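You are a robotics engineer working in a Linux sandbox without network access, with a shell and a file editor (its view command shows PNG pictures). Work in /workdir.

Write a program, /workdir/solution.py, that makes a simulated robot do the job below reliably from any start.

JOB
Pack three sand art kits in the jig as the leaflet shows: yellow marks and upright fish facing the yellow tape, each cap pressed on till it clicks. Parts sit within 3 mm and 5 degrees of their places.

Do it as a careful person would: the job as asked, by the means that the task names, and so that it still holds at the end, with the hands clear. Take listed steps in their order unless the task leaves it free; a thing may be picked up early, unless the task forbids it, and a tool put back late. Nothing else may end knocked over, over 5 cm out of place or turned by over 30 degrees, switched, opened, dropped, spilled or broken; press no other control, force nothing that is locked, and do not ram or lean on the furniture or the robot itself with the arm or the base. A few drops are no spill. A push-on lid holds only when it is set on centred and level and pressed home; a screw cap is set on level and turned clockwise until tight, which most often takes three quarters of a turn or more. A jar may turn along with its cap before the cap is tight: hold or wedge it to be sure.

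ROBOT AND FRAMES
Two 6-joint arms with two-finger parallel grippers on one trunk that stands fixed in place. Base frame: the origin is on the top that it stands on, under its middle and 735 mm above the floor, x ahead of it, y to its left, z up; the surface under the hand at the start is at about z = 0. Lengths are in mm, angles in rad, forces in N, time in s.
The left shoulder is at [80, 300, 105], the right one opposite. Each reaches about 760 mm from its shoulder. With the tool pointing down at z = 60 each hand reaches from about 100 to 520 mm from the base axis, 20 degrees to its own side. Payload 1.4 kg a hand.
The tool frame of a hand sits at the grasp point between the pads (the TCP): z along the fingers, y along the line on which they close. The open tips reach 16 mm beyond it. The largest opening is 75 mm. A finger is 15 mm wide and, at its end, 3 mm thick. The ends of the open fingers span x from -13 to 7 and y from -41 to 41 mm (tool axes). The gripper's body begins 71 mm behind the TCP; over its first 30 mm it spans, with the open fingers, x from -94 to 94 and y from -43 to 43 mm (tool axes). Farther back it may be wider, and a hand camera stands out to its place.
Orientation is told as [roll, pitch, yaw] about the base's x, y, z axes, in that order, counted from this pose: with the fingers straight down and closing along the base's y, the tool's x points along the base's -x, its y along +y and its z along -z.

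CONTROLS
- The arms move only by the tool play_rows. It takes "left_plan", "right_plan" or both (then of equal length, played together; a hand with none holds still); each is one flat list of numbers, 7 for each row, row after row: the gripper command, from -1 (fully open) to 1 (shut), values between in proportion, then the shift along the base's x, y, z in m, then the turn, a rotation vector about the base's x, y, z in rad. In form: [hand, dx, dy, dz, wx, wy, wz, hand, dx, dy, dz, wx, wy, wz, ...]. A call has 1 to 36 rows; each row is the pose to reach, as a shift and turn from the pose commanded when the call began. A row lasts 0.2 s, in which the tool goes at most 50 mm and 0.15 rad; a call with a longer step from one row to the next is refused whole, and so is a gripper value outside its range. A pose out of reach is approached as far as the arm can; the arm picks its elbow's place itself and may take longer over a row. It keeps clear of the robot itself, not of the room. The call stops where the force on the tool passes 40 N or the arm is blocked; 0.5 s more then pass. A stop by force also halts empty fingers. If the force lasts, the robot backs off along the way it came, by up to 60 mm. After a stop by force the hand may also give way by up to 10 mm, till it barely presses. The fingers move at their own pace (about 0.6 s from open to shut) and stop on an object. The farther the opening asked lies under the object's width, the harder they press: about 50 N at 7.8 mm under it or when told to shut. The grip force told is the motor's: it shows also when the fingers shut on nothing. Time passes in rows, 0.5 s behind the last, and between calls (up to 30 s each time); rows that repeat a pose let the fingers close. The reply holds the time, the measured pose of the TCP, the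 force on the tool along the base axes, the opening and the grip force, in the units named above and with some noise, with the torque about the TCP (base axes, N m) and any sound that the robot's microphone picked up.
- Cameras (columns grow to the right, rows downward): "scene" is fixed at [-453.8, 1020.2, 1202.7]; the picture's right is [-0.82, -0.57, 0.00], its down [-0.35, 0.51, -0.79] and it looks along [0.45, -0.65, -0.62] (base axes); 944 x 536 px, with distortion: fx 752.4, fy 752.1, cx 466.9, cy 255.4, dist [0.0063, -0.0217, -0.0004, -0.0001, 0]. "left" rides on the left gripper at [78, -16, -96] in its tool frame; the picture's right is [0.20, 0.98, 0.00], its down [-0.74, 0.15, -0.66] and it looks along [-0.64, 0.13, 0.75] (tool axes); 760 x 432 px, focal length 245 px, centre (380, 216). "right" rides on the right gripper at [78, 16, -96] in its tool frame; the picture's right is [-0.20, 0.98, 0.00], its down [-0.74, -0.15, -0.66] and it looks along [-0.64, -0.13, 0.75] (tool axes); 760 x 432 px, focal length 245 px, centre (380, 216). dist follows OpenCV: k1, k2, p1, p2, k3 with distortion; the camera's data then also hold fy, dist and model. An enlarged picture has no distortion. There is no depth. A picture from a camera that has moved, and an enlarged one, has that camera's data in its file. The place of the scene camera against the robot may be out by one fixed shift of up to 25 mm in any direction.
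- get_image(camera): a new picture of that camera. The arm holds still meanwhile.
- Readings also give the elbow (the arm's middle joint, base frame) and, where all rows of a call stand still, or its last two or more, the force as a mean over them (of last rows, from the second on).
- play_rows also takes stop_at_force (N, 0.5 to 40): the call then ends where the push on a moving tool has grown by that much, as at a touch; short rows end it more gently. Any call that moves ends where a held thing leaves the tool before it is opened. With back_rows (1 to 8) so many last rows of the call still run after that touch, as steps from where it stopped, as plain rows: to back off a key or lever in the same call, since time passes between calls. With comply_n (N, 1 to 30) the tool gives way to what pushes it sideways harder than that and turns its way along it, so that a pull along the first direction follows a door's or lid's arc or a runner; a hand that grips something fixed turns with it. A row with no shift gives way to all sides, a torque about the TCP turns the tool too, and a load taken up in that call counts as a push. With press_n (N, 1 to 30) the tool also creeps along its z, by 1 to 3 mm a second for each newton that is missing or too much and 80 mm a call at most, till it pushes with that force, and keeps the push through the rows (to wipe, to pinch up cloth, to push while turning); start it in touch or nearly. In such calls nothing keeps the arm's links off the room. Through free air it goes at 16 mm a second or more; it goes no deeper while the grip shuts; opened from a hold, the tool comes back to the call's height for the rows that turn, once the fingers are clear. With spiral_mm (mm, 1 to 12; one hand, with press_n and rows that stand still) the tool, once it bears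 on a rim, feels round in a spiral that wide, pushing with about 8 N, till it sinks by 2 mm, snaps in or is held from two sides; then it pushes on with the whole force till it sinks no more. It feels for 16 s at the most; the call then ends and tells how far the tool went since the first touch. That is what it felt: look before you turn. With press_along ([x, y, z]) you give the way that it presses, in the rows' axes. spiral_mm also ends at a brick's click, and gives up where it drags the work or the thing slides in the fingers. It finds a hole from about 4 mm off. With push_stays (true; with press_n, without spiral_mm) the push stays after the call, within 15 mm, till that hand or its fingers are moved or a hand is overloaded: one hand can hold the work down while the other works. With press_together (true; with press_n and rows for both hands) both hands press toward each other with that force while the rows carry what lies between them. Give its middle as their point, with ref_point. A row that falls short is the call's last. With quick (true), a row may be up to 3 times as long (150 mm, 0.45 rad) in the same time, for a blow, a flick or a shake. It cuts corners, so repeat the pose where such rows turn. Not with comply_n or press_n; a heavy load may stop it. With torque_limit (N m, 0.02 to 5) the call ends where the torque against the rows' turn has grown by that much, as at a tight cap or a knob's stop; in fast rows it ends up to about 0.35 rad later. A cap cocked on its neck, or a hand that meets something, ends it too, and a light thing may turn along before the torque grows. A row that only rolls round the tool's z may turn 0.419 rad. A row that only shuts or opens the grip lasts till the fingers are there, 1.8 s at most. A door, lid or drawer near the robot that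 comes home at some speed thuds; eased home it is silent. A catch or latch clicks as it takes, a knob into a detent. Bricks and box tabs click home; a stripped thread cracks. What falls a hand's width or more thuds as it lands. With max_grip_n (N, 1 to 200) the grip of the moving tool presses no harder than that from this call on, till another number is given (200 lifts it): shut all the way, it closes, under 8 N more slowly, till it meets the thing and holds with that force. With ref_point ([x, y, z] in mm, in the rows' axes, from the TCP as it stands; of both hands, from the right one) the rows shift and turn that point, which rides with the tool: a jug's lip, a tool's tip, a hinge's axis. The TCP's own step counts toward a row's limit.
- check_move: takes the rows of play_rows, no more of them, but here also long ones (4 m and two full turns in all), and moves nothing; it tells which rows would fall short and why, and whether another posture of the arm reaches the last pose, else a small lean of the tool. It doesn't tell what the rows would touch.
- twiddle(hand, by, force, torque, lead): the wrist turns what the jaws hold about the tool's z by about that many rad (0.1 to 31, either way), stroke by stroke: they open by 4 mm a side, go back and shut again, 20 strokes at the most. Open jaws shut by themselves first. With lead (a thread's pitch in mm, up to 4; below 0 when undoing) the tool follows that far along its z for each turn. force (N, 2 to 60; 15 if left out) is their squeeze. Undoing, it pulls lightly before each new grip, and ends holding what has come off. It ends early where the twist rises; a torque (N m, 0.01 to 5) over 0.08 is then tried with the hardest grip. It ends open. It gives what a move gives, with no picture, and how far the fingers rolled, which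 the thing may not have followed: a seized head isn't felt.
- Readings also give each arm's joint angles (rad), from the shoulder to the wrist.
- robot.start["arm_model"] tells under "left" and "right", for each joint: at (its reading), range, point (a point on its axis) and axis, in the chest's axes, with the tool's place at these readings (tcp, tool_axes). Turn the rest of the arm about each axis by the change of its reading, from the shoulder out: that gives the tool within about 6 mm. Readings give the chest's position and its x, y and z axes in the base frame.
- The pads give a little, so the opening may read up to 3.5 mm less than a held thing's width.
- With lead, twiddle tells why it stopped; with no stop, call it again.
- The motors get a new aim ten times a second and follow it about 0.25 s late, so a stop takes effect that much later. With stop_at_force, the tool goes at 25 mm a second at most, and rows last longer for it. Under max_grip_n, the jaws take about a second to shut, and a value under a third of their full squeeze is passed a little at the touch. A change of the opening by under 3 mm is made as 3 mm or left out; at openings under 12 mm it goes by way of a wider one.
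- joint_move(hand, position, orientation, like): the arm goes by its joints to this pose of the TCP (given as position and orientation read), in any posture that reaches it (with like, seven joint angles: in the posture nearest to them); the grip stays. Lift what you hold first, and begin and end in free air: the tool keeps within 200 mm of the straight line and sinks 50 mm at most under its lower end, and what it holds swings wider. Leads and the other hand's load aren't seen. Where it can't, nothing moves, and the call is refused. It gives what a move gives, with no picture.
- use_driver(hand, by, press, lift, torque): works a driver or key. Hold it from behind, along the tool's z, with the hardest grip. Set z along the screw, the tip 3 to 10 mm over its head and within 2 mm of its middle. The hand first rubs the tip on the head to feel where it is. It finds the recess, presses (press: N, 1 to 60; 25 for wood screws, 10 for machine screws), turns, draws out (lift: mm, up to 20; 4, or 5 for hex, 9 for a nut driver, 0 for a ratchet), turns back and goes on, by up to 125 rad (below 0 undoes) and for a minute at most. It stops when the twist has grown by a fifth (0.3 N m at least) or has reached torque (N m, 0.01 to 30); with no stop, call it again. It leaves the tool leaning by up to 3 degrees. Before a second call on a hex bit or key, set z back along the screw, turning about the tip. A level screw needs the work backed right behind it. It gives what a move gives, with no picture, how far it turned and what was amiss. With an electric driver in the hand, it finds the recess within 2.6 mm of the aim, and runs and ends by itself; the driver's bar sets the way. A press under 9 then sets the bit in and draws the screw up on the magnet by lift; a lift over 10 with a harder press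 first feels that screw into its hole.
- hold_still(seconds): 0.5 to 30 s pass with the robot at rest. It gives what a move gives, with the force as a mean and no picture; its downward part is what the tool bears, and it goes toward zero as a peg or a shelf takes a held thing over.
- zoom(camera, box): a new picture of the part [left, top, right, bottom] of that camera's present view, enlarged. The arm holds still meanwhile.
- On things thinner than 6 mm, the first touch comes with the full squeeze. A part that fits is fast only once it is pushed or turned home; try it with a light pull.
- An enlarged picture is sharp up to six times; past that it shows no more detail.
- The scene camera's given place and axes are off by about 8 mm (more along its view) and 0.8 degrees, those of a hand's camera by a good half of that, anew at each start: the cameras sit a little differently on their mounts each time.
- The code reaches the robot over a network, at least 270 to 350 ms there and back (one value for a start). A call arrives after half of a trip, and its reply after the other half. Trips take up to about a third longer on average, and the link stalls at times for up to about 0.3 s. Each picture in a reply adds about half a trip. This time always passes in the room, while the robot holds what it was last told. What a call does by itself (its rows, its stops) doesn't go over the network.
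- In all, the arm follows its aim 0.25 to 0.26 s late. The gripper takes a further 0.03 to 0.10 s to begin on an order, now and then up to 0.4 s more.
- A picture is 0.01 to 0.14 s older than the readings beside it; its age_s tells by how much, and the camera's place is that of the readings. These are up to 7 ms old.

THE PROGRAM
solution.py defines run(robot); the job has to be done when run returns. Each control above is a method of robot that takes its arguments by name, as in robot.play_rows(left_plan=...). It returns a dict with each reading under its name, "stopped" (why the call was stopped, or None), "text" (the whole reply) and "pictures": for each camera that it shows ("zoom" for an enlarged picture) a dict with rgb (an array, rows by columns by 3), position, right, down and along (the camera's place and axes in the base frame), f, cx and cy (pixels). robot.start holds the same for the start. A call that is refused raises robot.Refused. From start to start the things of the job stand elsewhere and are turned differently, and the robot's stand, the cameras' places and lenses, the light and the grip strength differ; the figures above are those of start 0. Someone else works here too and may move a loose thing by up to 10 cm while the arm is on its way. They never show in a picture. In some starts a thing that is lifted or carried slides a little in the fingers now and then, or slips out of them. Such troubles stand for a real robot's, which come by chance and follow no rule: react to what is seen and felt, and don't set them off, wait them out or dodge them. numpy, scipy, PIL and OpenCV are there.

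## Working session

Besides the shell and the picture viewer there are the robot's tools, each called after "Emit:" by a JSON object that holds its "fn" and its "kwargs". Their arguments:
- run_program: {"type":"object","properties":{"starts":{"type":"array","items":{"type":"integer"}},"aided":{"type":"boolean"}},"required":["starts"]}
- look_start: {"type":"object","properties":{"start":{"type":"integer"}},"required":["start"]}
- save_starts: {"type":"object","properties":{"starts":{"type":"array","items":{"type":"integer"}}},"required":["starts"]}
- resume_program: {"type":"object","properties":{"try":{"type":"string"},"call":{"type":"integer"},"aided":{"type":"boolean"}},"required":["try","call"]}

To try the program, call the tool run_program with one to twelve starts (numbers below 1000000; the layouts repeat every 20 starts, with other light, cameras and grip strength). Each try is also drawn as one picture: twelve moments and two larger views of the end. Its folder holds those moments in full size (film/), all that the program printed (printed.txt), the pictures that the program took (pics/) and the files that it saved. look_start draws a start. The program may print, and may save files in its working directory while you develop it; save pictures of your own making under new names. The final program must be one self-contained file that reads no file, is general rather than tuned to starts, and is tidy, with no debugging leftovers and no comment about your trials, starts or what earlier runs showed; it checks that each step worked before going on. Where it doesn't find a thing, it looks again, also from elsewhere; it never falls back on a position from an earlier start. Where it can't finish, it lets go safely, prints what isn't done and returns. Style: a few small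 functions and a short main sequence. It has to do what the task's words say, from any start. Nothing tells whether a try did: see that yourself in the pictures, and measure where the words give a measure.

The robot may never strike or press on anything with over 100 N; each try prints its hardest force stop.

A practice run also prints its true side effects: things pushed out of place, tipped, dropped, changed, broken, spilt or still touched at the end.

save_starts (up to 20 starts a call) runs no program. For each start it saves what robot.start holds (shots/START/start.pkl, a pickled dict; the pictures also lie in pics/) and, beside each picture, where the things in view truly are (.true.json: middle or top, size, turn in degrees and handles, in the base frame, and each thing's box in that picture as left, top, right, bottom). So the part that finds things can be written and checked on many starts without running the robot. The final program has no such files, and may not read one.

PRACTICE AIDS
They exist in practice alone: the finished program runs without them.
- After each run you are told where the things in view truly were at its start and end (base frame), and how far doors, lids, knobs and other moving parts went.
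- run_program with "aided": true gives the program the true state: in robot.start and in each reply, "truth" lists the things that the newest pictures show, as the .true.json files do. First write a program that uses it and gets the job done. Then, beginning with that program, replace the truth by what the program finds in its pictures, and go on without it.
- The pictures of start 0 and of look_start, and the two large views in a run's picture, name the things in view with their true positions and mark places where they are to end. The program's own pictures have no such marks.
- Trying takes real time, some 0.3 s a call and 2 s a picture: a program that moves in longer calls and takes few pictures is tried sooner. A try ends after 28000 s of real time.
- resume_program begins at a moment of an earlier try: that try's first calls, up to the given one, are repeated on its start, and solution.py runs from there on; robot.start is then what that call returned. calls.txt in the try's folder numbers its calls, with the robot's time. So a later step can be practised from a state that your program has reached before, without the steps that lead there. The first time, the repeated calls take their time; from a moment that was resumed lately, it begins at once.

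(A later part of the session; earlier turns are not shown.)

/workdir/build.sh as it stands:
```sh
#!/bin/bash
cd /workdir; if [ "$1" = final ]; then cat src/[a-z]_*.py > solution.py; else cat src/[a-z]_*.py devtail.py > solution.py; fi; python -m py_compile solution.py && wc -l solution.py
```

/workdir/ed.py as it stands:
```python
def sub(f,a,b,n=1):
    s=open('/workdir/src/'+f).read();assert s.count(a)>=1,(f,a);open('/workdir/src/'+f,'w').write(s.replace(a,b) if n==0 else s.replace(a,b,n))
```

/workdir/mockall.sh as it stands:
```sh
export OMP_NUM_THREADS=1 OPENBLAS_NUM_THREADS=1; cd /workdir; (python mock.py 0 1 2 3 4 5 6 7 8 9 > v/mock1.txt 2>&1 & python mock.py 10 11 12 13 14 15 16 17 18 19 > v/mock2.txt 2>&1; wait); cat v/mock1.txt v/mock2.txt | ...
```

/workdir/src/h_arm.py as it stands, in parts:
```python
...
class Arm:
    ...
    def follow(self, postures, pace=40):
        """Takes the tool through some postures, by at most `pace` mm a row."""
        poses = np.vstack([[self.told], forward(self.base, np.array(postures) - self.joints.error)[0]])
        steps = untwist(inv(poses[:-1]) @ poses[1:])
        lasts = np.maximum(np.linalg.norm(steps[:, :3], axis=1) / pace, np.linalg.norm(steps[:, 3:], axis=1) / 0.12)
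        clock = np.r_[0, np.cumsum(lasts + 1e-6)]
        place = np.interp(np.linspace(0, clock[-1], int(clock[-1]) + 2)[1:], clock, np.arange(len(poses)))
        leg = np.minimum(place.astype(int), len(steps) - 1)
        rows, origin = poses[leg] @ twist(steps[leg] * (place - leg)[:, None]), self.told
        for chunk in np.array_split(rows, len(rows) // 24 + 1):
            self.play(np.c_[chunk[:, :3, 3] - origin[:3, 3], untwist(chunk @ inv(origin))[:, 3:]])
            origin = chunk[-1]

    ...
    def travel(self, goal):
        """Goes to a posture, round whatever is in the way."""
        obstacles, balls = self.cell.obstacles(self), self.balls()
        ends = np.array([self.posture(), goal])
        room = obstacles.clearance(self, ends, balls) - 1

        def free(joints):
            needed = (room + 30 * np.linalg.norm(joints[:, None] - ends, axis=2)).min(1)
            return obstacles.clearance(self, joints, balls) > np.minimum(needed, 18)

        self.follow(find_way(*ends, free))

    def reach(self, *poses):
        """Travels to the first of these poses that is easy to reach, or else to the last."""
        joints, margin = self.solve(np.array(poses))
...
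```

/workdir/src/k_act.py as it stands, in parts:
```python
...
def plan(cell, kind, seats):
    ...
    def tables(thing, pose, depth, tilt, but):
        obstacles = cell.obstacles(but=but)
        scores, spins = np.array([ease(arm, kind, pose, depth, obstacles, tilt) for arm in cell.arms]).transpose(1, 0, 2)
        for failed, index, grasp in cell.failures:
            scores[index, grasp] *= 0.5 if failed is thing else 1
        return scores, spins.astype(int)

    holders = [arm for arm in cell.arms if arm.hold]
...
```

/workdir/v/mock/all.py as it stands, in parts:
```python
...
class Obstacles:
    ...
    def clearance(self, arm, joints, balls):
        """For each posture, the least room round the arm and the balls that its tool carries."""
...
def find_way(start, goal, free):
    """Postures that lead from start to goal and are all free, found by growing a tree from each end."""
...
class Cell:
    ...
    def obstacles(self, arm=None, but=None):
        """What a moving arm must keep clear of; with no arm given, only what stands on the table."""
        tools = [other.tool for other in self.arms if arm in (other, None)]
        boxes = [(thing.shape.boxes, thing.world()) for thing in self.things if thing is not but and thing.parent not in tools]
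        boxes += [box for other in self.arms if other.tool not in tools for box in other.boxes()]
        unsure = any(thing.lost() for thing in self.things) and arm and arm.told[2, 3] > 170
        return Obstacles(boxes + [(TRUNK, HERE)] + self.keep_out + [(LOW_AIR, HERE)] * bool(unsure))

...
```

```bash
cd /workdir && python - <<'E'
from ed import sub
sub('h_arm.py','''        room = obstacles.clearance(self, ends, balls) - 1

        def free(joints):
            needed = (room + 30 * np.linalg.norm(joints[:, None] - ends, axis=2)).min(1)
            return obstacles.clearance(self, joints, balls) > np.minimum(needed, 18)

        self.follow(find_way(*ends, free))
''','''        room = obstacles.clearance(self, ends, balls) - 1

        def free(joints):
            far = np.linalg.norm(joints[:, None] - ends, axis=2)
            needed = np.minimum(room + 30 * far, np.maximum(room - 2, 8) + 30 * np.maximum(far - 0.3, 0))
            return obstacles.clearance(self, joints, balls) > np.minimum(needed.min(1), 18)

        way = find_way(*ends, free)
        self.follow(way, obstacles.clearance(self, way, balls).clip(12, 40))
''')
sub('h_arm.py','''        lasts = np.maximum(np.linalg.norm(steps[:, :3], axis=1) / pace, np.linalg.norm(steps[:, 3:], axis=1) / 0.12)
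''','''        lasts = np.maximum(np.linalg.norm(steps[:, :3], axis=1), np.linalg.norm(steps[:, 3:], axis=1) * 330) / pace
''')
sub('k_act.py','''        for failed, index, grasp in cell.failures:
            scores[index, grasp] *= 0.5 if failed is thing else 1
''','''        for failed, index, grasp in cell.failures:
            if failed is thing:
                scores[index, grasp] /= 2
''')
E
./build.sh && bash mockall.sh
```

```text
1449 solution.py
0: cpu 20 calls 750 t=1076 pics 247 handovers 6 setbacks [] done 15
1: cpu 21 calls 781 t=1131 pics 253 handovers 7 setbacks [] done 15
2: cpu 16 calls 648 t=847 pics 217 handovers 1 setbacks [] done 15
3: cpu 17 calls 679 t=950 pics 223 handovers 2 setbacks [] done 15
4: cpu 18 calls 666 t=891 pics 223 handovers 2 setbacks [] done 15
5: cpu 20 calls 719 t=971 pics 241 handovers 5 setbacks [] done 15
6: cpu 18 calls 755 t=1026 pics 253 handovers 7 setbacks [] done 15
7: cpu 18 calls 719 t=966 pics 241 handovers 5 setbacks [] done 15
8: cpu 19 calls 667 t=885 pics 223 handovers 2 setbacks [] done 15
9: cpu 22 calls 756 ['#681 the hands have no place to meet'] t=1039 pics 250 handovers 7 setbacks ['the hands have no place to meet'] done 15
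10: cpu 17 calls 621 t=797 pics 211 handovers 0 setbacks [] done 15
11: cpu 14 calls 650 t=893 pics 217 handovers 1 setbacks [] done 15
12: cpu 17 calls 702 t=944 pics 235 handovers 4 setbacks [] done 15
13: limit -0.06 limit -0.004 cpu 17 calls 715 t=974 pics 241 handovers 5 setbacks [] done 15
14: cpu 21 calls 777 t=1044 pics 259 handovers 8 setbacks [] done 15
15: cpu 17 calls 778 t=1061 pics 259 handovers 8 setbacks [] done 15
16: cpu 16 calls 681 t=911 pics 229 handovers 3 setbacks [] done 15
17: cpu 16 calls 652 t=866 pics 217 handovers 1 setbacks [] done 15
18: cpu 17 calls 705 t=961 pics 235 handovers 4 setbacks [] done 15
19: cpu 17 calls 701 t=956 pics 235 handovers 4 setbacks [] done 15
```

Emit:
{"fn": "run_program", "kwargs": {"starts": [0,1,2,3,4,5,6,8], "aided": true}}

```text
start 0: the program ran to its end; ended at 977 s after 542 calls; force stops 0; side effects: kit case1 is still touched; picture: runs/017_start0/film.png
truly, at the start (base frame, mm): packing jig middle [253.0, -101.0, 20.0], turned 89.0 degrees; clear kit case middle [215.0, 137.0, 65.0], turned -90.0 degrees; fish picture board middle [214.0, -375.0, 71.0], turned -90.0 degrees; carded sand strip middle [215.0, -458.0, 67.0], turned -90.0 degrees; long peeling stick middle [213.0, -509.0, 68.0], turned -90.0 degrees; clear kit case middle [295.0, 137.0, 65.0], turned -90.0 degrees; fish picture board middle [294.0, -375.0, 71.0], turned -90.0 degrees; carded sand strip middle [295.0, -458.0, 67.0], turned -90.0 degrees; long peeling stick middle [294.0, -512.0, 68.0], turned -90.0 degrees; clear kit case middle [375.0, 137.0, 65.0], turned -90.0 degrees; fish picture board middle [377.0, -375.0, 71.0], turned -90.0 degrees; carded sand strip middle [375.0, -458.0, 67.0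], turned -90.0 degrees; long peeling stick middle [376.0, -508.0, 68.0], turned -90.0 degrees; red header cap middle [215.0, 255.0, 33.0], turned -90.0 degrees; red header cap middle [302.0, 293.0, 21.0], turned 113.0 degrees; red header cap middle [360.0, 296.0, 21.0], turned -93.0 degrees
truly, at the end (base frame, mm): packing jig middle [253.0, -101.0, 20.0], turned 89.0 degrees; clear kit case middle [251.0, -212.0, 64.0], turned 89.0 degrees; fish picture board middle [214.0, -375.0, 71.0], turned -90.0 degrees; carded sand strip middle [215.0, -458.0, 67.0], turned -90.0 degrees; clear kit case middle [254.0, -96.0, 111.0], turned 87.0 degrees; fish picture board middle [294.0, -375.0, 71.0], turned -90.0 degrees; carded sand strip middle [295.0, -458.0, 67.0], turned -90.0 degrees; long peeling stick middle [294.0, -512.0, 68.0], turned -90.0 degrees; clear kit case middle [255.0, 9.0, 64.0], turned 89.0 degrees; fish picture board middle [377.0, -375.0, 71.0], turned -90.0 degrees; carded sand strip middle [375.0, -458.0, 67.0], turned -90.0 degrees; long peeling stick middle [376.0, -508.0, 68.0], turned -90.0 degrees; red header cap middle [215.0, 255.0, 33.0], turned -90.0 degrees; red header cap middle [302.0, 293.0, 21.0], turned 113.0 degrees; red header cap middle [360.0, 296.0, 21.0], turned -93.0 degrees; kit packing leaflet middle [562.0, -80.0, 133.0], turned -82.0 degrees
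<run_path>.Setback: a case would not go home
cpu 128 calls 542 ['#288 a case would not go home', '#372 a case would not go home', '#457 a case would not go home', '#542 a case would not go home']

start 1: the program ran to its end; ended at 1401 s after 790 calls; force stops 0; side effects: none; picture: runs/017_start1/film.png
truly, at the start (base frame, mm): packing jig middle [263.0, 152.0, 20.0], turned 61.0 degrees; clear kit case middle [217.0, 395.0, 65.0], turned -91.0 degrees; fish picture board middle [214.0, -125.0, 71.0], turned -90.0 degrees; carded sand strip middle [215.0, -208.0, 67.0], turned -90.0 degrees; long peeling stick middle [213.0, -259.0, 68.0], turned -90.0 degrees; clear kit case middle [297.0, 394.0, 65.0], turned -91.0 degrees; fish picture board middle [294.0, -125.0, 71.0], turned -90.0 degrees; carded sand strip middle [295.0, -208.0, 67.0], turned -90.0 degrees; long peeling stick middle [294.0, -262.0, 68.0], turned -90.0 degrees; clear kit case middle [377.0, 393.0, 65.0], turned -91.0 degrees; fish picture board middle [377.0, -125.0, 71.0], turned -90.0 degrees; carded sand strip middle [375.0, -208.0, 67.0], turned -90.0 degrees; long peeling stick middle [373.0, -258.0, 68.0], turned -90.0 degrees; red header cap middle [218.0, 513.0, 33.0], turned -91.0 degrees; red header cap middle [325.0, 524.0, 21.0], turned 99.0 degrees; red header cap middle [402.0, 542.0, 21.0], turned -144.0 degrees
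truly, at the end (base frame, mm): packing jig middle [263.0, 152.0, 20.0], turned 61.0 degrees; clear kit case middle [210.0, 57.0, 64.0], turned 61.0 degrees; fish picture board middle [258.0, 156.0, 73.0], turned 61.0 degrees; carded sand strip middle [306.0, 228.0, 69.0], turned 61.0 degrees; long peeling stick middle [331.0, 272.0, 70.0], turned 63.0 degrees; clear kit case middle [263.0, 152.0, 64.0], turned 61.0 degrees; fish picture board middle [313.0, 252.0, 73.0], turned 61.0 degrees; long peeling stick middle [277.0, 176.0, 70.0], turned 28.0 degrees; clear kit case middle [316.0, 248.0, 64.0], turned 61.0 degrees; fish picture board middle [205.0, 61.0, 73.0], turned 61.0 degrees; carded sand strip middle [253.0, 132.0, 69.0], turned 61.0 degrees; red header cap middle [210.0, 57.0, 128.0], turned 62.0 degrees; red header cap middle [263.0, 152.0, 128.0], turned -119.0 degrees; red header cap middle [316.0, 248.0, 128.0], turned -119.0 degrees
cpu 116 calls 790

start 2: the program ran to its end; ended at 1355 s after 838 calls; force stops 0; side effects: none; picture: runs/017_start2/film.png
truly, at the start (base frame, mm): packing jig middle [288.0, 57.0, 20.0], turned -171.0 degrees; clear kit case middle [268.0, 395.0, 65.0], turned -94.0 degrees; fish picture board middle [264.0, -125.0, 71.0], turned -90.0 degrees; carded sand strip middle [265.0, -208.0, 67.0], turned -90.0 degrees; long peeling stick middle [263.0, -259.0, 68.0], turned -90.0 degrees; clear kit case middle [347.0, 390.0, 65.0], turned -94.0 degrees; fish picture board middle [344.0, -125.0, 71.0], turned -90.0 degrees; carded sand strip middle [345.0, -208.0, 67.0], turned -90.0 degrees; long peeling stick middle [344.0, -262.0, 68.0], turned -90.0 degrees; clear kit case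 middle [427.0, 385.0, 65.0], turned -94.0 degrees; fish picture board middle [427.0, -125.0, 71.0], turned -90.0 degrees; carded sand strip middle [425.0, -208.0, 67.0], turned -90.0 degrees; long peeling stick middle [426.0, -258.0, 68.0], turned -90.0 degrees; red header cap middle [275.0, 513.0, 33.0], turned -94.0 degrees; red header cap middle [354.0, 559.0, 21.0], turned -171.0 degrees; red header cap middle [435.0, 503.0, 33.0], turned -94.0 degrees
truly, at the end (base frame, mm): packing jig middle [288.0, 57.0, 20.0], turned -171.0 degrees; clear kit case middle [289.0, 57.0, 64.0], turned -171.0 degrees; fish picture board middle [181.0, 34.0, 73.0], turned -171.0 degrees; carded sand strip middle [309.0, 62.0, 69.0], turned -171.0 degrees; long peeling stick middle [151.0, 39.0, 70.0], turned -2.0 degrees; clear kit case middle [179.0, 40.0, 64.0], turned -171.0 degrees; fish picture board middle [290.0, 52.0, 73.0], turned -171.0 degrees; carded sand strip middle [203.0, 45.0, 69.0], turned -171.0 degrees; long peeling stick middle [262.0, 57.0, 70.0], turned -7.0 degrees; clear kit case middle [397.0, 74.0, 64.0], turned -171.0 degrees; fish picture board middle [397.0, 69.0, 73.0], turned -171.0 degrees; carded sand strip middle [420.0, 80.0, 69.0], turned -171.0 degrees; red header cap middle [289.0, 57.0, 128.0], turned -171.0 degrees; red header cap middle [179.0, 40.0, 128.0], turned -171.0 degrees; red header cap middle [397.0, 74.0, 128.0], turned -171.0 degrees
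cpu 120 calls 838 ['#328 a board would not go home', '#498 a strip would not go home']

start 3: the program ran to its end; ended at 1606 s after 903 calls; force stops 0; side effects: kit cap2 is still touched; picture: runs/017_start3/film.png
truly, at the start (base frame, mm): packing jig middle [249.0, -85.0, 20.0], turned 144.0 degrees; clear kit case middle [197.0, 137.0, 65.0], turned -91.0 degrees; fish picture board middle [214.0, -375.0, 71.0], turned -90.0 degrees; carded sand strip middle [215.0, -458.0, 67.0], turned -90.0 degrees; long peeling stick middle [213.0, -509.0, 68.0], turned -90.0 degrees; clear kit case middle [277.0, 135.0, 65.0], turned -91.0 degrees; fish picture board middle [294.0, -375.0, 71.0], turned -90.0 degrees; carded sand strip middle [295.0, -458.0, 67.0], turned -90.0 degrees; long peeling stick middle [294.0, -512.0, 68.0], turned -90.0 degrees; clear kit case middle [357.0, 134.0, 65.0], turned -91.0 degrees; fish picture board middle [377.0, -375.0, 71.0], turned -90.0 degrees; carded sand strip middle [375.0, -458.0, 67.0], turned -90.0 degrees; long peeling stick middle [376.0, -508.0, 68.0], turned -90.0 degrees; red header cap middle [220.0, 289.0, 21.0], turned 55.0 degrees; red header cap middle [279.0, 253.0, 33.0], turned -91.0 degrees; red header cap middle [373.0, 303.0, 21.0], turned -176.0 degrees
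truly, at the end (base frame, mm): packing jig middle [249.0, -85.0, 20.0], turned 144.0 degrees; clear kit case middle [249.0, -85.0, 64.0], turned 144.0 degrees; clear kit case middle [338.0, -150.0, 64.0], turned 144.0 degrees; fish picture board middle [334.0, -154.0, 73.0], turned 144.0 degrees; long peeling stick middle [316.0, -132.0, 70.0], turned -52.0 degrees; clear kit case middle [159.0, -20.0, 64.0], turned 144.0 degrees; carded sand strip middle [269.0, -94.0, 69.0], turned 144.0 degrees; red header cap middle [238.0, 114.0, 24.0], turned 90.0 degrees; red header cap middle [249.0, -85.0, 128.0], turned 144.0 degrees; red header cap middle [262.0, 61.0, 136.0], turned -1.0 degrees; case board middle [278.0, 193.0, 13.0], turned -91.0 degrees; kit packing leaflet middle [547.0, -136.0, 133.0], turned -95.0 degrees; napkin middle [373.0, 453.0, 35.0], its own corners [[369.0, 416.0, 4.0], [261.0, 380.0, 45.0], [389.0, 506.0, 69.0], [475.0, 530.0, 4.0]], 18% lying open; green cloth tub middle [375.0, 450.0, 35.0], turned -180.0 degrees
<run_path>.Setback: the fingers missed a cap
cpu 207 calls 903 ['#203 the holder of a board is not where it was', '#680 a cap would not go home', '#770 a cap would not go home', '#848 a part slipped out of the fingers', '#903 the fingers missed a cap']

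start 4: the program ran to its end; ended at 1122 s after 673 calls; force stops 0; side effects: none; picture: runs/017_start4/film.png
truly, at the start (base frame, mm): packing jig middle [263.0, -84.0, 20.0], turned -32.0 degrees; clear kit case middle [215.0, 137.0, 65.0], turned -90.0 degrees; fish picture board middle [214.0, -375.0, 71.0], turned -90.0 degrees; carded sand strip middle [215.0, -458.0, 67.0], turned -90.0 degrees; long peeling stick middle [213.0, -509.0, 68.0], turned -90.0 degrees; clear kit case middle [295.0, 137.0, 65.0], turned -90.0 degrees; fish picture board middle [294.0, -375.0, 71.0], turned -90.0 degrees; carded sand strip middle [295.0, -458.0, 67.0], turned -90.0 degrees; long peeling stick middle [294.0, -512.0, 68.0], turned -90.0 degrees; clear kit case middle [375.0, 137.0, 65.0], turned -90.0 degrees; fish picture board middle [377.0, -375.0, 71.0], turned -90.0 degrees; carded sand strip middle [375.0, -458.0, 67.0], turned -90.0 degrees; long peeling stick middle [376.0, -508.0, 68.0], turned -90.0 degrees; red header cap middle [215.0, 255.0, 33.0], turned -90.0 degrees; red header cap middle [307.0, 295.0, 21.0], turned 118.0 degrees; red header cap middle [408.0, 254.0, 21.0], turned 38.0 degrees
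truly, at the end (base frame, mm): packing jig middle [263.0, -84.0, 20.0], turned -32.0 degrees; clear kit case middle [170.0, -25.0, 64.0], turned -32.0 degrees; fish picture board middle [359.0, -139.0, 73.0], turned -32.0 degrees; clear kit case middle [264.0, -84.0, 64.0], turned -32.0 degrees; fish picture board middle [174.0, -20.0, 73.0], turned -32.0 degrees; clear kit case middle [356.0, -143.0, 64.0], turned -32.0 degrees; fish picture board middle [265.0, -79.0, 73.0], turned -32.0 degrees; red header cap middle [170.0, -25.0, 128.0], turned -32.0 degrees; red header cap middle [356.0, -143.0, 128.0], turned -33.0 degrees; red header cap middle [264.0, -84.0, 128.0], turned -32.0 degrees
cpu 105 calls 673

start 5: the program ran to its end; ended at 1352 s after 704 calls; force stops 2, the hardest at 42 N; side effects: kit cap0 is still touched; picture: runs/017_start5/film.png
truly, at the start (base frame, mm): packing jig middle [275.0, 180.0, 20.0], turned -90.0 degrees; clear kit case middle [215.0, 437.0, 65.0], turned -90.0 degrees; fish picture board middle [214.0, -75.0, 71.0], turned -90.0 degrees; carded sand strip middle [215.0, -158.0, 67.0], turned -90.0 degrees; long peeling stick middle [213.0, -209.0, 68.0], turned -90.0 degrees; clear kit case middle [295.0, 437.0, 65.0], turned -90.0 degrees; fish picture board middle [294.0, -75.0, 71.0], turned -90.0 degrees; carded sand strip middle [295.0, -158.0, 67.0], turned -90.0 degrees; long peeling stick middle [294.0, -212.0, 68.0], turned -90.0 degrees; clear kit case middle [375.0, 437.0, 65.0], turned -90.0 degrees; fish picture board middle [377.0, -75.0, 71.0], turned -90.0 degrees; carded sand strip middle [375.0, -158.0, 67.0], turned -90.0 degrees; long peeling stick middle [376.0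, -208.0, 68.0], turned -90.0 degrees; red header cap middle [215.0, 555.0, 33.0], turned -90.0 degrees; red header cap middle [312.0, 591.0, 21.0], turned -105.0 degrees; red header cap middle [390.0, 562.0, 21.0], turned -52.0 degrees
truly, at the end (base frame, mm): packing jig middle [277.0, 181.0, 20.0], turned -88.0 degrees; clear kit case middle [275.0, 290.0, 64.0], turned -88.0 degrees; fish picture board middle [283.0, 181.0, 73.0], turned -88.0 degrees; carded sand strip middle [270.0, 312.0, 69.0], turned -89.0 degrees; long peeling stick middle [274.0, 261.0, 70.0], turned -55.0 degrees; clear kit case middle [278.0, 180.0, 64.0], turned -88.0 degrees; fish picture board middle [280.0, 291.0, 73.0], turned -88.0 degrees; carded sand strip middle [273.0, 202.0, 69.0], turned -89.0 degrees; long peeling stick middle [274.0, 153.0, 70.0], turned 12.0 degrees; clear kit case middle [303.0, 176.0, 97.0], turned -89.0 degrees; fish picture board middle [306.0, 177.0, 106.0], turned -89.0 degrees; red header cap middle [289.0, 179.0, 159.0], turned 91.0 degrees; red header cap middle [312.0, 591.0, 21.0], turned -105.0 degrees; red header cap middle [390.0, 562.0, 21.0], turned -52.0 degrees; card board middle [295.0, -125.0, 17.0], turned -90.0 degrees; kit packing leaflet middle [576.0, 106.0, 133.0], turned -97.0 degrees
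<run_path>.Setback: stopped in row 4 (left hand): the force on the tool passed its limit at 42 N (the readings are from after the stop); the commanded
cpu 175 calls 704 ['#547 a cap would not go home', '#593 a cap would not go home', '#645 stopped in row 6 (left hand): the force on the tool passed its limit a', '#704 stopped in row 4 (left hand): the force on the tool passed its limit a']

start 6: the program ran to its end; ended at 1385 s after 755 calls; force stops 0; side effects: none; picture: runs/017_start6/film.png
truly, at the start (base frame, mm): packing jig middle [263.0, -85.0, 20.0], turned 168.0 degrees; clear kit case middle [215.0, 137.0, 65.0], turned -90.0 degrees; fish picture board middle [214.0, -375.0, 71.0], turned -90.0 degrees; carded sand strip middle [215.0, -458.0, 67.0], turned -90.0 degrees; long peeling stick middle [213.0, -509.0, 68.0], turned -90.0 degrees; clear kit case middle [295.0, 137.0, 65.0], turned -90.0 degrees; fish picture board middle [294.0, -375.0, 71.0], turned -90.0 degrees; carded sand strip middle [295.0, -458.0, 67.0], turned -90.0 degrees; long peeling stick middle [294.0, -512.0, 68.0], turned -90.0 degrees; clear kit case middle [375.0, 137.0, 65.0], turned -90.0 degrees; fish picture board middle [377.0, -375.0, 71.0], turned -90.0 degrees; carded sand strip middle [375.0, -458.0, 67.0], turned -90.0 degrees; long peeling stick middle [376.0, -508.0, 68.0], turned -90.0 degrees; red header cap middle [219.0, 241.0, 21.0], turned 8.0 degrees; red header cap middle [249.0, 300.0, 21.0], turned 6.0 degrees; red header cap middle [372.0, 290.0, 21.0], turned 61.0 degrees
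truly, at the end (base frame, mm): packing jig middle [263.0, -85.0, 20.0], turned 168.0 degrees; clear kit case middle [371.0, -109.0, 64.0], turned 167.0 degrees; clear kit case middle [155.0, -61.0, 64.0], turned 168.0 degrees; fish picture board middle [155.0, -66.0, 73.0], turned 168.0 degrees; carded sand strip middle [178.0, -62.0, 69.0], turned 168.0 degrees; long peeling stick middle [128.0, -53.0, 70.0], turned 16.0 degrees; fish picture board middle [369.0, -114.0, 73.0], turned 167.0 degrees; carded sand strip middle [395.0, -111.0, 69.0], turned 167.0 degrees; red header cap middle [371.0, -109.0, 128.0], turned 167.0 degrees; red header cap middle [155.0, -61.0, 128.0], turned -12.0 degrees; red header cap middle [263.0, -85.0, 128.0], turned -12.0 degrees; case board middle [295.0, 195.0, 13.0], turned -90.0 degrees; card board middle [295.0, -425.0, 17.0], turned -90.0 degrees; kit packing leaflet middle [587.0, -103.0, 133.0], turned -97.0 degrees
cpu 123 calls 755 ['#144 the fingers missed a case']

start 8: the program ran to its end; ended at 1296 s after 662 calls; force stops 0; side effects: kit strip2 is still touched; picture: runs/017_start8/film.png
truly, at the start (base frame, mm): packing jig middle [250.0, -106.0, 20.0], turned -59.0 degrees; clear kit case middle [226.0, 143.0, 65.0], turned -87.0 degrees; fish picture board middle [214.0, -375.0, 71.0], turned -90.0 degrees; carded sand strip middle [215.0, -458.0, 67.0], turned -90.0 degrees; long peeling stick middle [213.0, -509.0, 68.0], turned -90.0 degrees; clear kit case middle [306.0, 147.0, 65.0], turned -87.0 degrees; fish picture board middle [294.0, -375.0, 71.0], turned -90.0 degrees; carded sand strip middle [295.0, -458.0, 67.0], turned -90.0 degrees; long peeling stick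 middle [294.0, -512.0, 68.0], turned -90.0 degrees; clear kit case middle [385.0, 152.0, 65.0], turned -87.0 degrees; fish picture board middle [377.0, -375.0, 71.0], turned -90.0 degrees; carded sand strip middle [375.0, -458.0, 67.0], turned -90.0 degrees; long peeling stick middle [376.0, -508.0, 68.0], turned -90.0 degrees; red header cap middle [219.0, 261.0, 33.0], turned -87.0 degrees; red header cap middle [261.0, 249.0, 21.0], turned -85.0 degrees; red header cap middle [334.0, 285.0, 21.0], turned 74.0 degrees
truly, at the end (base frame, mm): packing jig middle [250.0, -106.0, 20.0], turned -59.0 degrees; clear kit case middle [194.0, -11.0, 64.0], turned -59.0 degrees; fish picture board middle [313.0, -199.0, 73.0], turned -60.0 degrees; carded sand strip middle [235.0, -88.0, 69.0], turned -61.0 degrees; long peeling stick middle [213.0, -509.0, 68.0], turned -90.0 degrees; clear kit case middle [250.0, -107.0, 64.0], turned -60.0 degrees; fish picture board middle [255.0, -105.0, 73.0], turned -60.0 degrees; long peeling stick middle [295.0, -510.0, 68.0], turned -90.0 degrees; clear kit case middle [306.0, -201.0, 64.0], turned -60.0 degrees; fish picture board middle [199.0, -8.0, 73.0], turned -58.0 degrees; carded sand strip middle [393.0, -302.0, 619.0], turned -90.0 degrees; long peeling stick middle [377.0, -508.0, 68.0], turned -90.0 degrees; red header cap middle [219.0, 261.0, 33.0], turned -87.0 degrees; red header cap middle [261.0, 249.0, 21.0], turned -85.0 degrees; red header cap middle [334.0, 285.0, 21.0], turned 74.0 degrees
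<run_path>.Setback: a pose is out of reach
cpu 170 calls 662 ['#308 a board would not go home', '#386 a board would not go home', '#601 a pose is out of reach', '#631 the fingers missed a strip', '#653 a pose is out of reach', '#662 a pose is out of reach']
```

```bash
cd /workdir; ls; wc -l src/*.py; cat src/a_head.py src/b_shapes.py
```

```text
__pycache__
an1.py
build.sh
d1.py
d2.py
d3.py
d4.py
dev.py
devtail.py
dry.py
ed.py
exp2.py
exp3.py
exp4.py
exp5.py
exp_base.py
f1.py
f2.py
f3.py
g1.py
g2.py
g3.py
g4.py
g5.py
g6.py
g7.py
g8.py
g9.py
h1.py
h2.py
h3.py
h4.py
k1.py
kin.py
lg.py
m1.py
m2.py
m3.py
m4.py
m5.py
mock.py
mockall.sh
p1.py
p2.py
p3.py
pic.py
pics
pk.py
rep.py
runs
sheet.py
shots
solution.py
src
src_old
start0
t1.py
t2.py
v
   73 src/a_head.py
  109 src/b_shapes.py
  216 src/c_vision.py
   42 src/d_kinematics.py
  123 src/e_belief.py
   91 src/f_room.py
  140 src/g_plan.py
  137 src/h_arm.py
  118 src/i_cell.py
   66 src/j_survey.py
  256 src/k_act.py
 1371 total
"""Packs three sand art kits in the jig, in the order of the leaflet.

Lengths are in mm.  A pose is a 4x4 matrix.  A part's own frame stands in the middle of its foot:
x to the right as seen from its front, y to its back, z up.
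"""
import functools
import itertools
from collections import namedtuple

import cv2
import numpy as np
from scipy.optimize import linear_sum_assignment
from scipy.spatial.transform import Rotation

RNG = np.random.default_rng(0)


class Setback(Exception):
    """A step didn't work; the robot takes stock and plans anew."""


# ---------------------------------------------------------------- poses

def shift(x=0.0, y=0.0, z=0.0):
    step = np.stack(np.broadcast_arrays(x, y, z), -1)
    pose = np.tile(np.eye(4), step.shape[:-1] + (1, 1))
    pose[..., :3, 3] = step
    return pose


def turn(axis, degrees):
    pose = np.eye(4)
    pose[:3, :3] = Rotation.from_euler(axis, degrees, degrees=True).as_matrix()
    return pose


def twist(step):
    """The poses for steps of the form [x, y, z, rotation vector]."""
    step = np.asarray(step, float)
    pose = np.zeros(step.shape[:-1] + (4, 4))
    pose[..., :3, :3] = Rotation.from_rotvec(step[..., 3:].reshape(-1, 3)).as_matrix().reshape(step.shape[:-1] + (3, 3))
    pose[..., :3, 3], pose[..., 3, 3] = step[..., :3], 1
    return pose


def untwist(pose):
    return np.concatenate([pose[..., :3, 3], Rotation.from_matrix(pose[..., :3, :3]).as_rotvec()], -1)


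def inv(pose):
    return np.linalg.inv(pose)


def dot(a, b):
    return (a * b).sum(-1)


def apply(pose, points):
    return points @ np.swapaxes(pose[..., :3, :3], -1, -2) + pose[..., None, :3, 3]


def yaw_of(pose):
    return np.degrees(np.arctan2(pose[1, 0], pose[0, 0]))


def spread(frame, mm=1.0, degrees=np.degrees(1)):
    """Six columns: steps of these sizes along and about the axes of a frame."""
    axes, origin = frame[:3, :3], frame[:3, 3]
    steps = np.block([[axes, np.cross(origin, axes.T).T], [np.zeros((3, 3)), axes]])
    return steps * np.r_[np.ones(3) * mm, np.ones(3) * np.radians(degrees)]


HERE, NOWHERE, DOWN, UP = np.eye(4), shift(z=-9000), turn('y', 180), np.array([0.0, 0.0, 1.0])


# ---------------------------------------------------------------- shapes

COLOURS = dict(table=(165, 178, 170), brown=(160, 139, 103), pit=(104, 87, 64), tape=(216, 228, 138),
               wood=(174, 162, 128), bar=(158, 136, 104), white=(195, 204, 195), hole=(150, 153, 142),
               red=(196, 94, 96), label=(219, 212, 140), fish=(227, 236, 159), card=(188, 196, 185),
               stick=(239, 228, 183), blister=(201, 209, 199), black=(85, 88, 85))
OPPONENT = np.array([[0.09, 0.09, 0.09], [1, -1, 0], [0.32, 0.32, -0.64]], np.float32).T


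class Shape:
    """A thing's faces, each a quadrilateral with a paint, marks along their edges, and the boxes
    (x0, x1, y0, y1, z0, z1) that it fills."""

    def __init__(self, faces, boxes=None):
        self.faces, self.quads = faces, np.array([quad for quad, _ in faces], float)
        self.paint = np.array([paint for _, paint in faces])
        self.bounds = np.c_[self.quads.min((0, 1)), self.quads.max((0, 1))]
        self.boxes = np.reshape(boxes or self.bounds, (-1, 3, 2))
        ends = {tuple(sorted([tuple(a), tuple(b)])) for quad in self.quads.round(3)
                for a, b in zip(quad, np.roll(quad, 1, 0)) if (a != b).any()}
        marks, steps = [], []
        for a, b in np.array(sorted(ends)):
            count = int(np.linalg.norm(b - a) / 0.6) + 1
            marks.append(a + np.outer(np.arange(count) + 0.5, b - a) / count)
            steps.append(np.tile((b - a) / count, (count, 1)))
        self.marks, self.steps = np.concatenate(marks), np.concatenate(steps)

    def carrying(self, riders):
        return Shape(self.faces + [face for shape, pose in riders for face in placed(shape.faces, pose)]) if riders else self


def ring(x0, x1, y0, y1, z):
    return np.array([[x0, y0, z], [x1, y0, z], [x1, y1, z], [x0, y1, z]], float)


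def loft(low, high, paints):
    """The faces between two rings; of a box, these are its front, right, back and left."""
    paints = itertools.cycle(paints.split())
    return [([low[i - 1], low[i], high[i], high[i - 1]], next(paints)) for i in np.roll(range(len(low)), -1)]


def block(x0, x1, y0, y1, z0, z1, paint, sides=None):
    low, high = ring(x0, x1, y0, y1, z0), ring(x0, x1, y0, y1, z1)
    return loft(low, high, sides or paint) + [(high, paint), (low[::-1], paint)]


def hollow(x, y, length, width, top, depth, bevel, paint, inside):
    """An opening in a top face, with a bevelled mouth."""
    mouth, neck, floor = [ring(x - length / 2 - b, x + length / 2 + b, y - width / 2 - b, y + width / 2 + b, z)
                          for b, z in ((bevel, top), (0, top - bevel), (0, top - depth))]
    return ([(mouth, 'opening'), (floor, inside)] + loft(floor[::-1], neck[::-1], inside)
            + (loft(neck[::-1], mouth[::-1], paint) if bevel else []))


def sticker(x0, x1, y, z0, z1, paint):
    """A patch on a front face."""
    return [([[x0, y, z0], [x1, y, z0], [x1, y, z1], [x0, y, z1]], paint)]


def rod(radius, length, paint):
    angles = np.arange(12) * np.pi / 6
    low = np.c_[radius * np.cos(angles), radius * np.sin(angles), np.zeros(12)]
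    high = low + (0, 0, length)
    fans = [[0, i, i + 1, i + 2] for i in range(1, 11, 2)]
    return loft(low, high, paint) + [(high[fan], paint) for fan in fans] + [(low[fan[::-1]], paint) for fan in fans]


def placed(faces, pose):
    return [(apply(pose, np.array(quad, float)), paint) for quad, paint in faces]


ROWS = (-80, 0, 80)
POCKETS = (-110, 0, 110)
JIG = Shape(block(-167.5, 167.5, -40, 40, 0, 40, 'brown') + sticker(-65.4, 65.4, -40.05, 9.8, 30.6, 'label')
            + [(ring(-160.4, 160.4, -37.15, -24.95, 40.05), 'tape')]
            + [face for x in POCKETS for face in hollow(x, 0, 95.1, 19.95, 40, 29.5, 2.25, 'brown', 'pit')])
RACK = Shape(block(-105, 105, -115, 115, 0, 8.5, 'wood')
             + [face for y in ROWS for face in block(-100, 100, y - 11, y + 11, 8.5, 33.5, 'bar')
                + hollow(-50, y, 88.9, 4.8, 33.5, 21, 0, 'bar', 'pit') + hollow(33, y, 28.9, 8.5, 33.5, 21, 0, 'bar', 'pit')],
             [(-105, 105, -115, 115, 0, 8.5)] + [(-100, 100, y - 11, y + 11, 0, 33.5) for y in ROWS])
TRAY = Shape(block(-114.5, 114.5, -114.5, 114.5, 0, 9, 'wood')
             + [face for y in ROWS for face in block(4, 112, y - 17, y + 17, 9, 25, 'bar')
                + hollow(58, y, 97, 22.4, 25, 14, 0, 'bar', 'pit')],
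             [(-114.5, 114.5, -114.5, 114.5, 0, 9)] + [(4, 112, y - 17, y + 17, 0, 25) for y in ROWS])
CASE = Shape(block(-47, 47, -9.5, 9.5, 0, 89.1, 'white', 'clear white')
             + block(-49, 49, -11.35, 11.35, 89.1, 93.6, 'white') + sticker(-30, 30, -11.4, 89.4, 93.3, 'tape')
             + block(-47, 47, -9.6, 9.6, 93.6, 108, 'white') + hollow(0, 5.6, 87.6, 3.8, 108, 14, 0.7, 'white', 'hole')
             + hollow(-22, -2.73, 28.7, 9.3, 108, 14, 0.7, 'white', 'hole')
             + hollow(28.05, -2.71, 8.3, 9.3, 108, 14, 0.7, 'white', 'hole'))
BOARD = Shape(block(-42.5, 42.5, -1, 1, 0, 117, 'white', 'fish white card white'))
STRIP = Shape(block(-12.5, 12.5, -3, 3, 0, 110, 'blister', 'blister blister card blister'))
STICK = Shape(rod(3, 112, 'stick'))
CAP = Shape(block(-49.5, 49.5, -12, 12, 0, 32.5, 'red') + block(-18, 18, -1.3, 1.3, 32.5, 47.5, 'red')
            + [face for yaw in (0, 180) for face in placed(sticker(-35.1, 35.1, -12.1, 4.9, 27, 'label'), turn('z', yaw))],
            [(-49.5, 49.5, -12, 12, 0, 32.5), (-18, 18, -1.3, 1.3, 0, 47.5)])
LINK = Shape(block(-38, 38, -38, 38, -30, 290, 'clear'))


@functools.cache
def fingers(gap):
    """The gripper in its tool frame, as the hand's camera sees it."""
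    rings = [np.array([[far, 0, z], [near, 0, z], [near, thick, z], [far, min(thick, 4), z]]) for z, near, far, thick
             in ((-63, 7.5, -75, 25), (-45, 7.5, -48.9, 20.05), (-10.6, 7.15, -26.2, 6.33), (16, 6.05, -6.25, 2.66))]
    faces = placed(loft(*rings[:2], 'clear') + loft(*rings[1:3], 'black') + loft(*rings[2:], 'black')
                   + [(rings[3], 'black')], shift(y=gap / 2))
    return Shape(faces + [(quad[::-1] * (1, -1, 1), paint) for quad, paint in faces]
                 + block(-94, 15, -43, 43, -100, -63, 'clear') + block(-80, -8, -36, 36, -260, -100, 'clear'))
```

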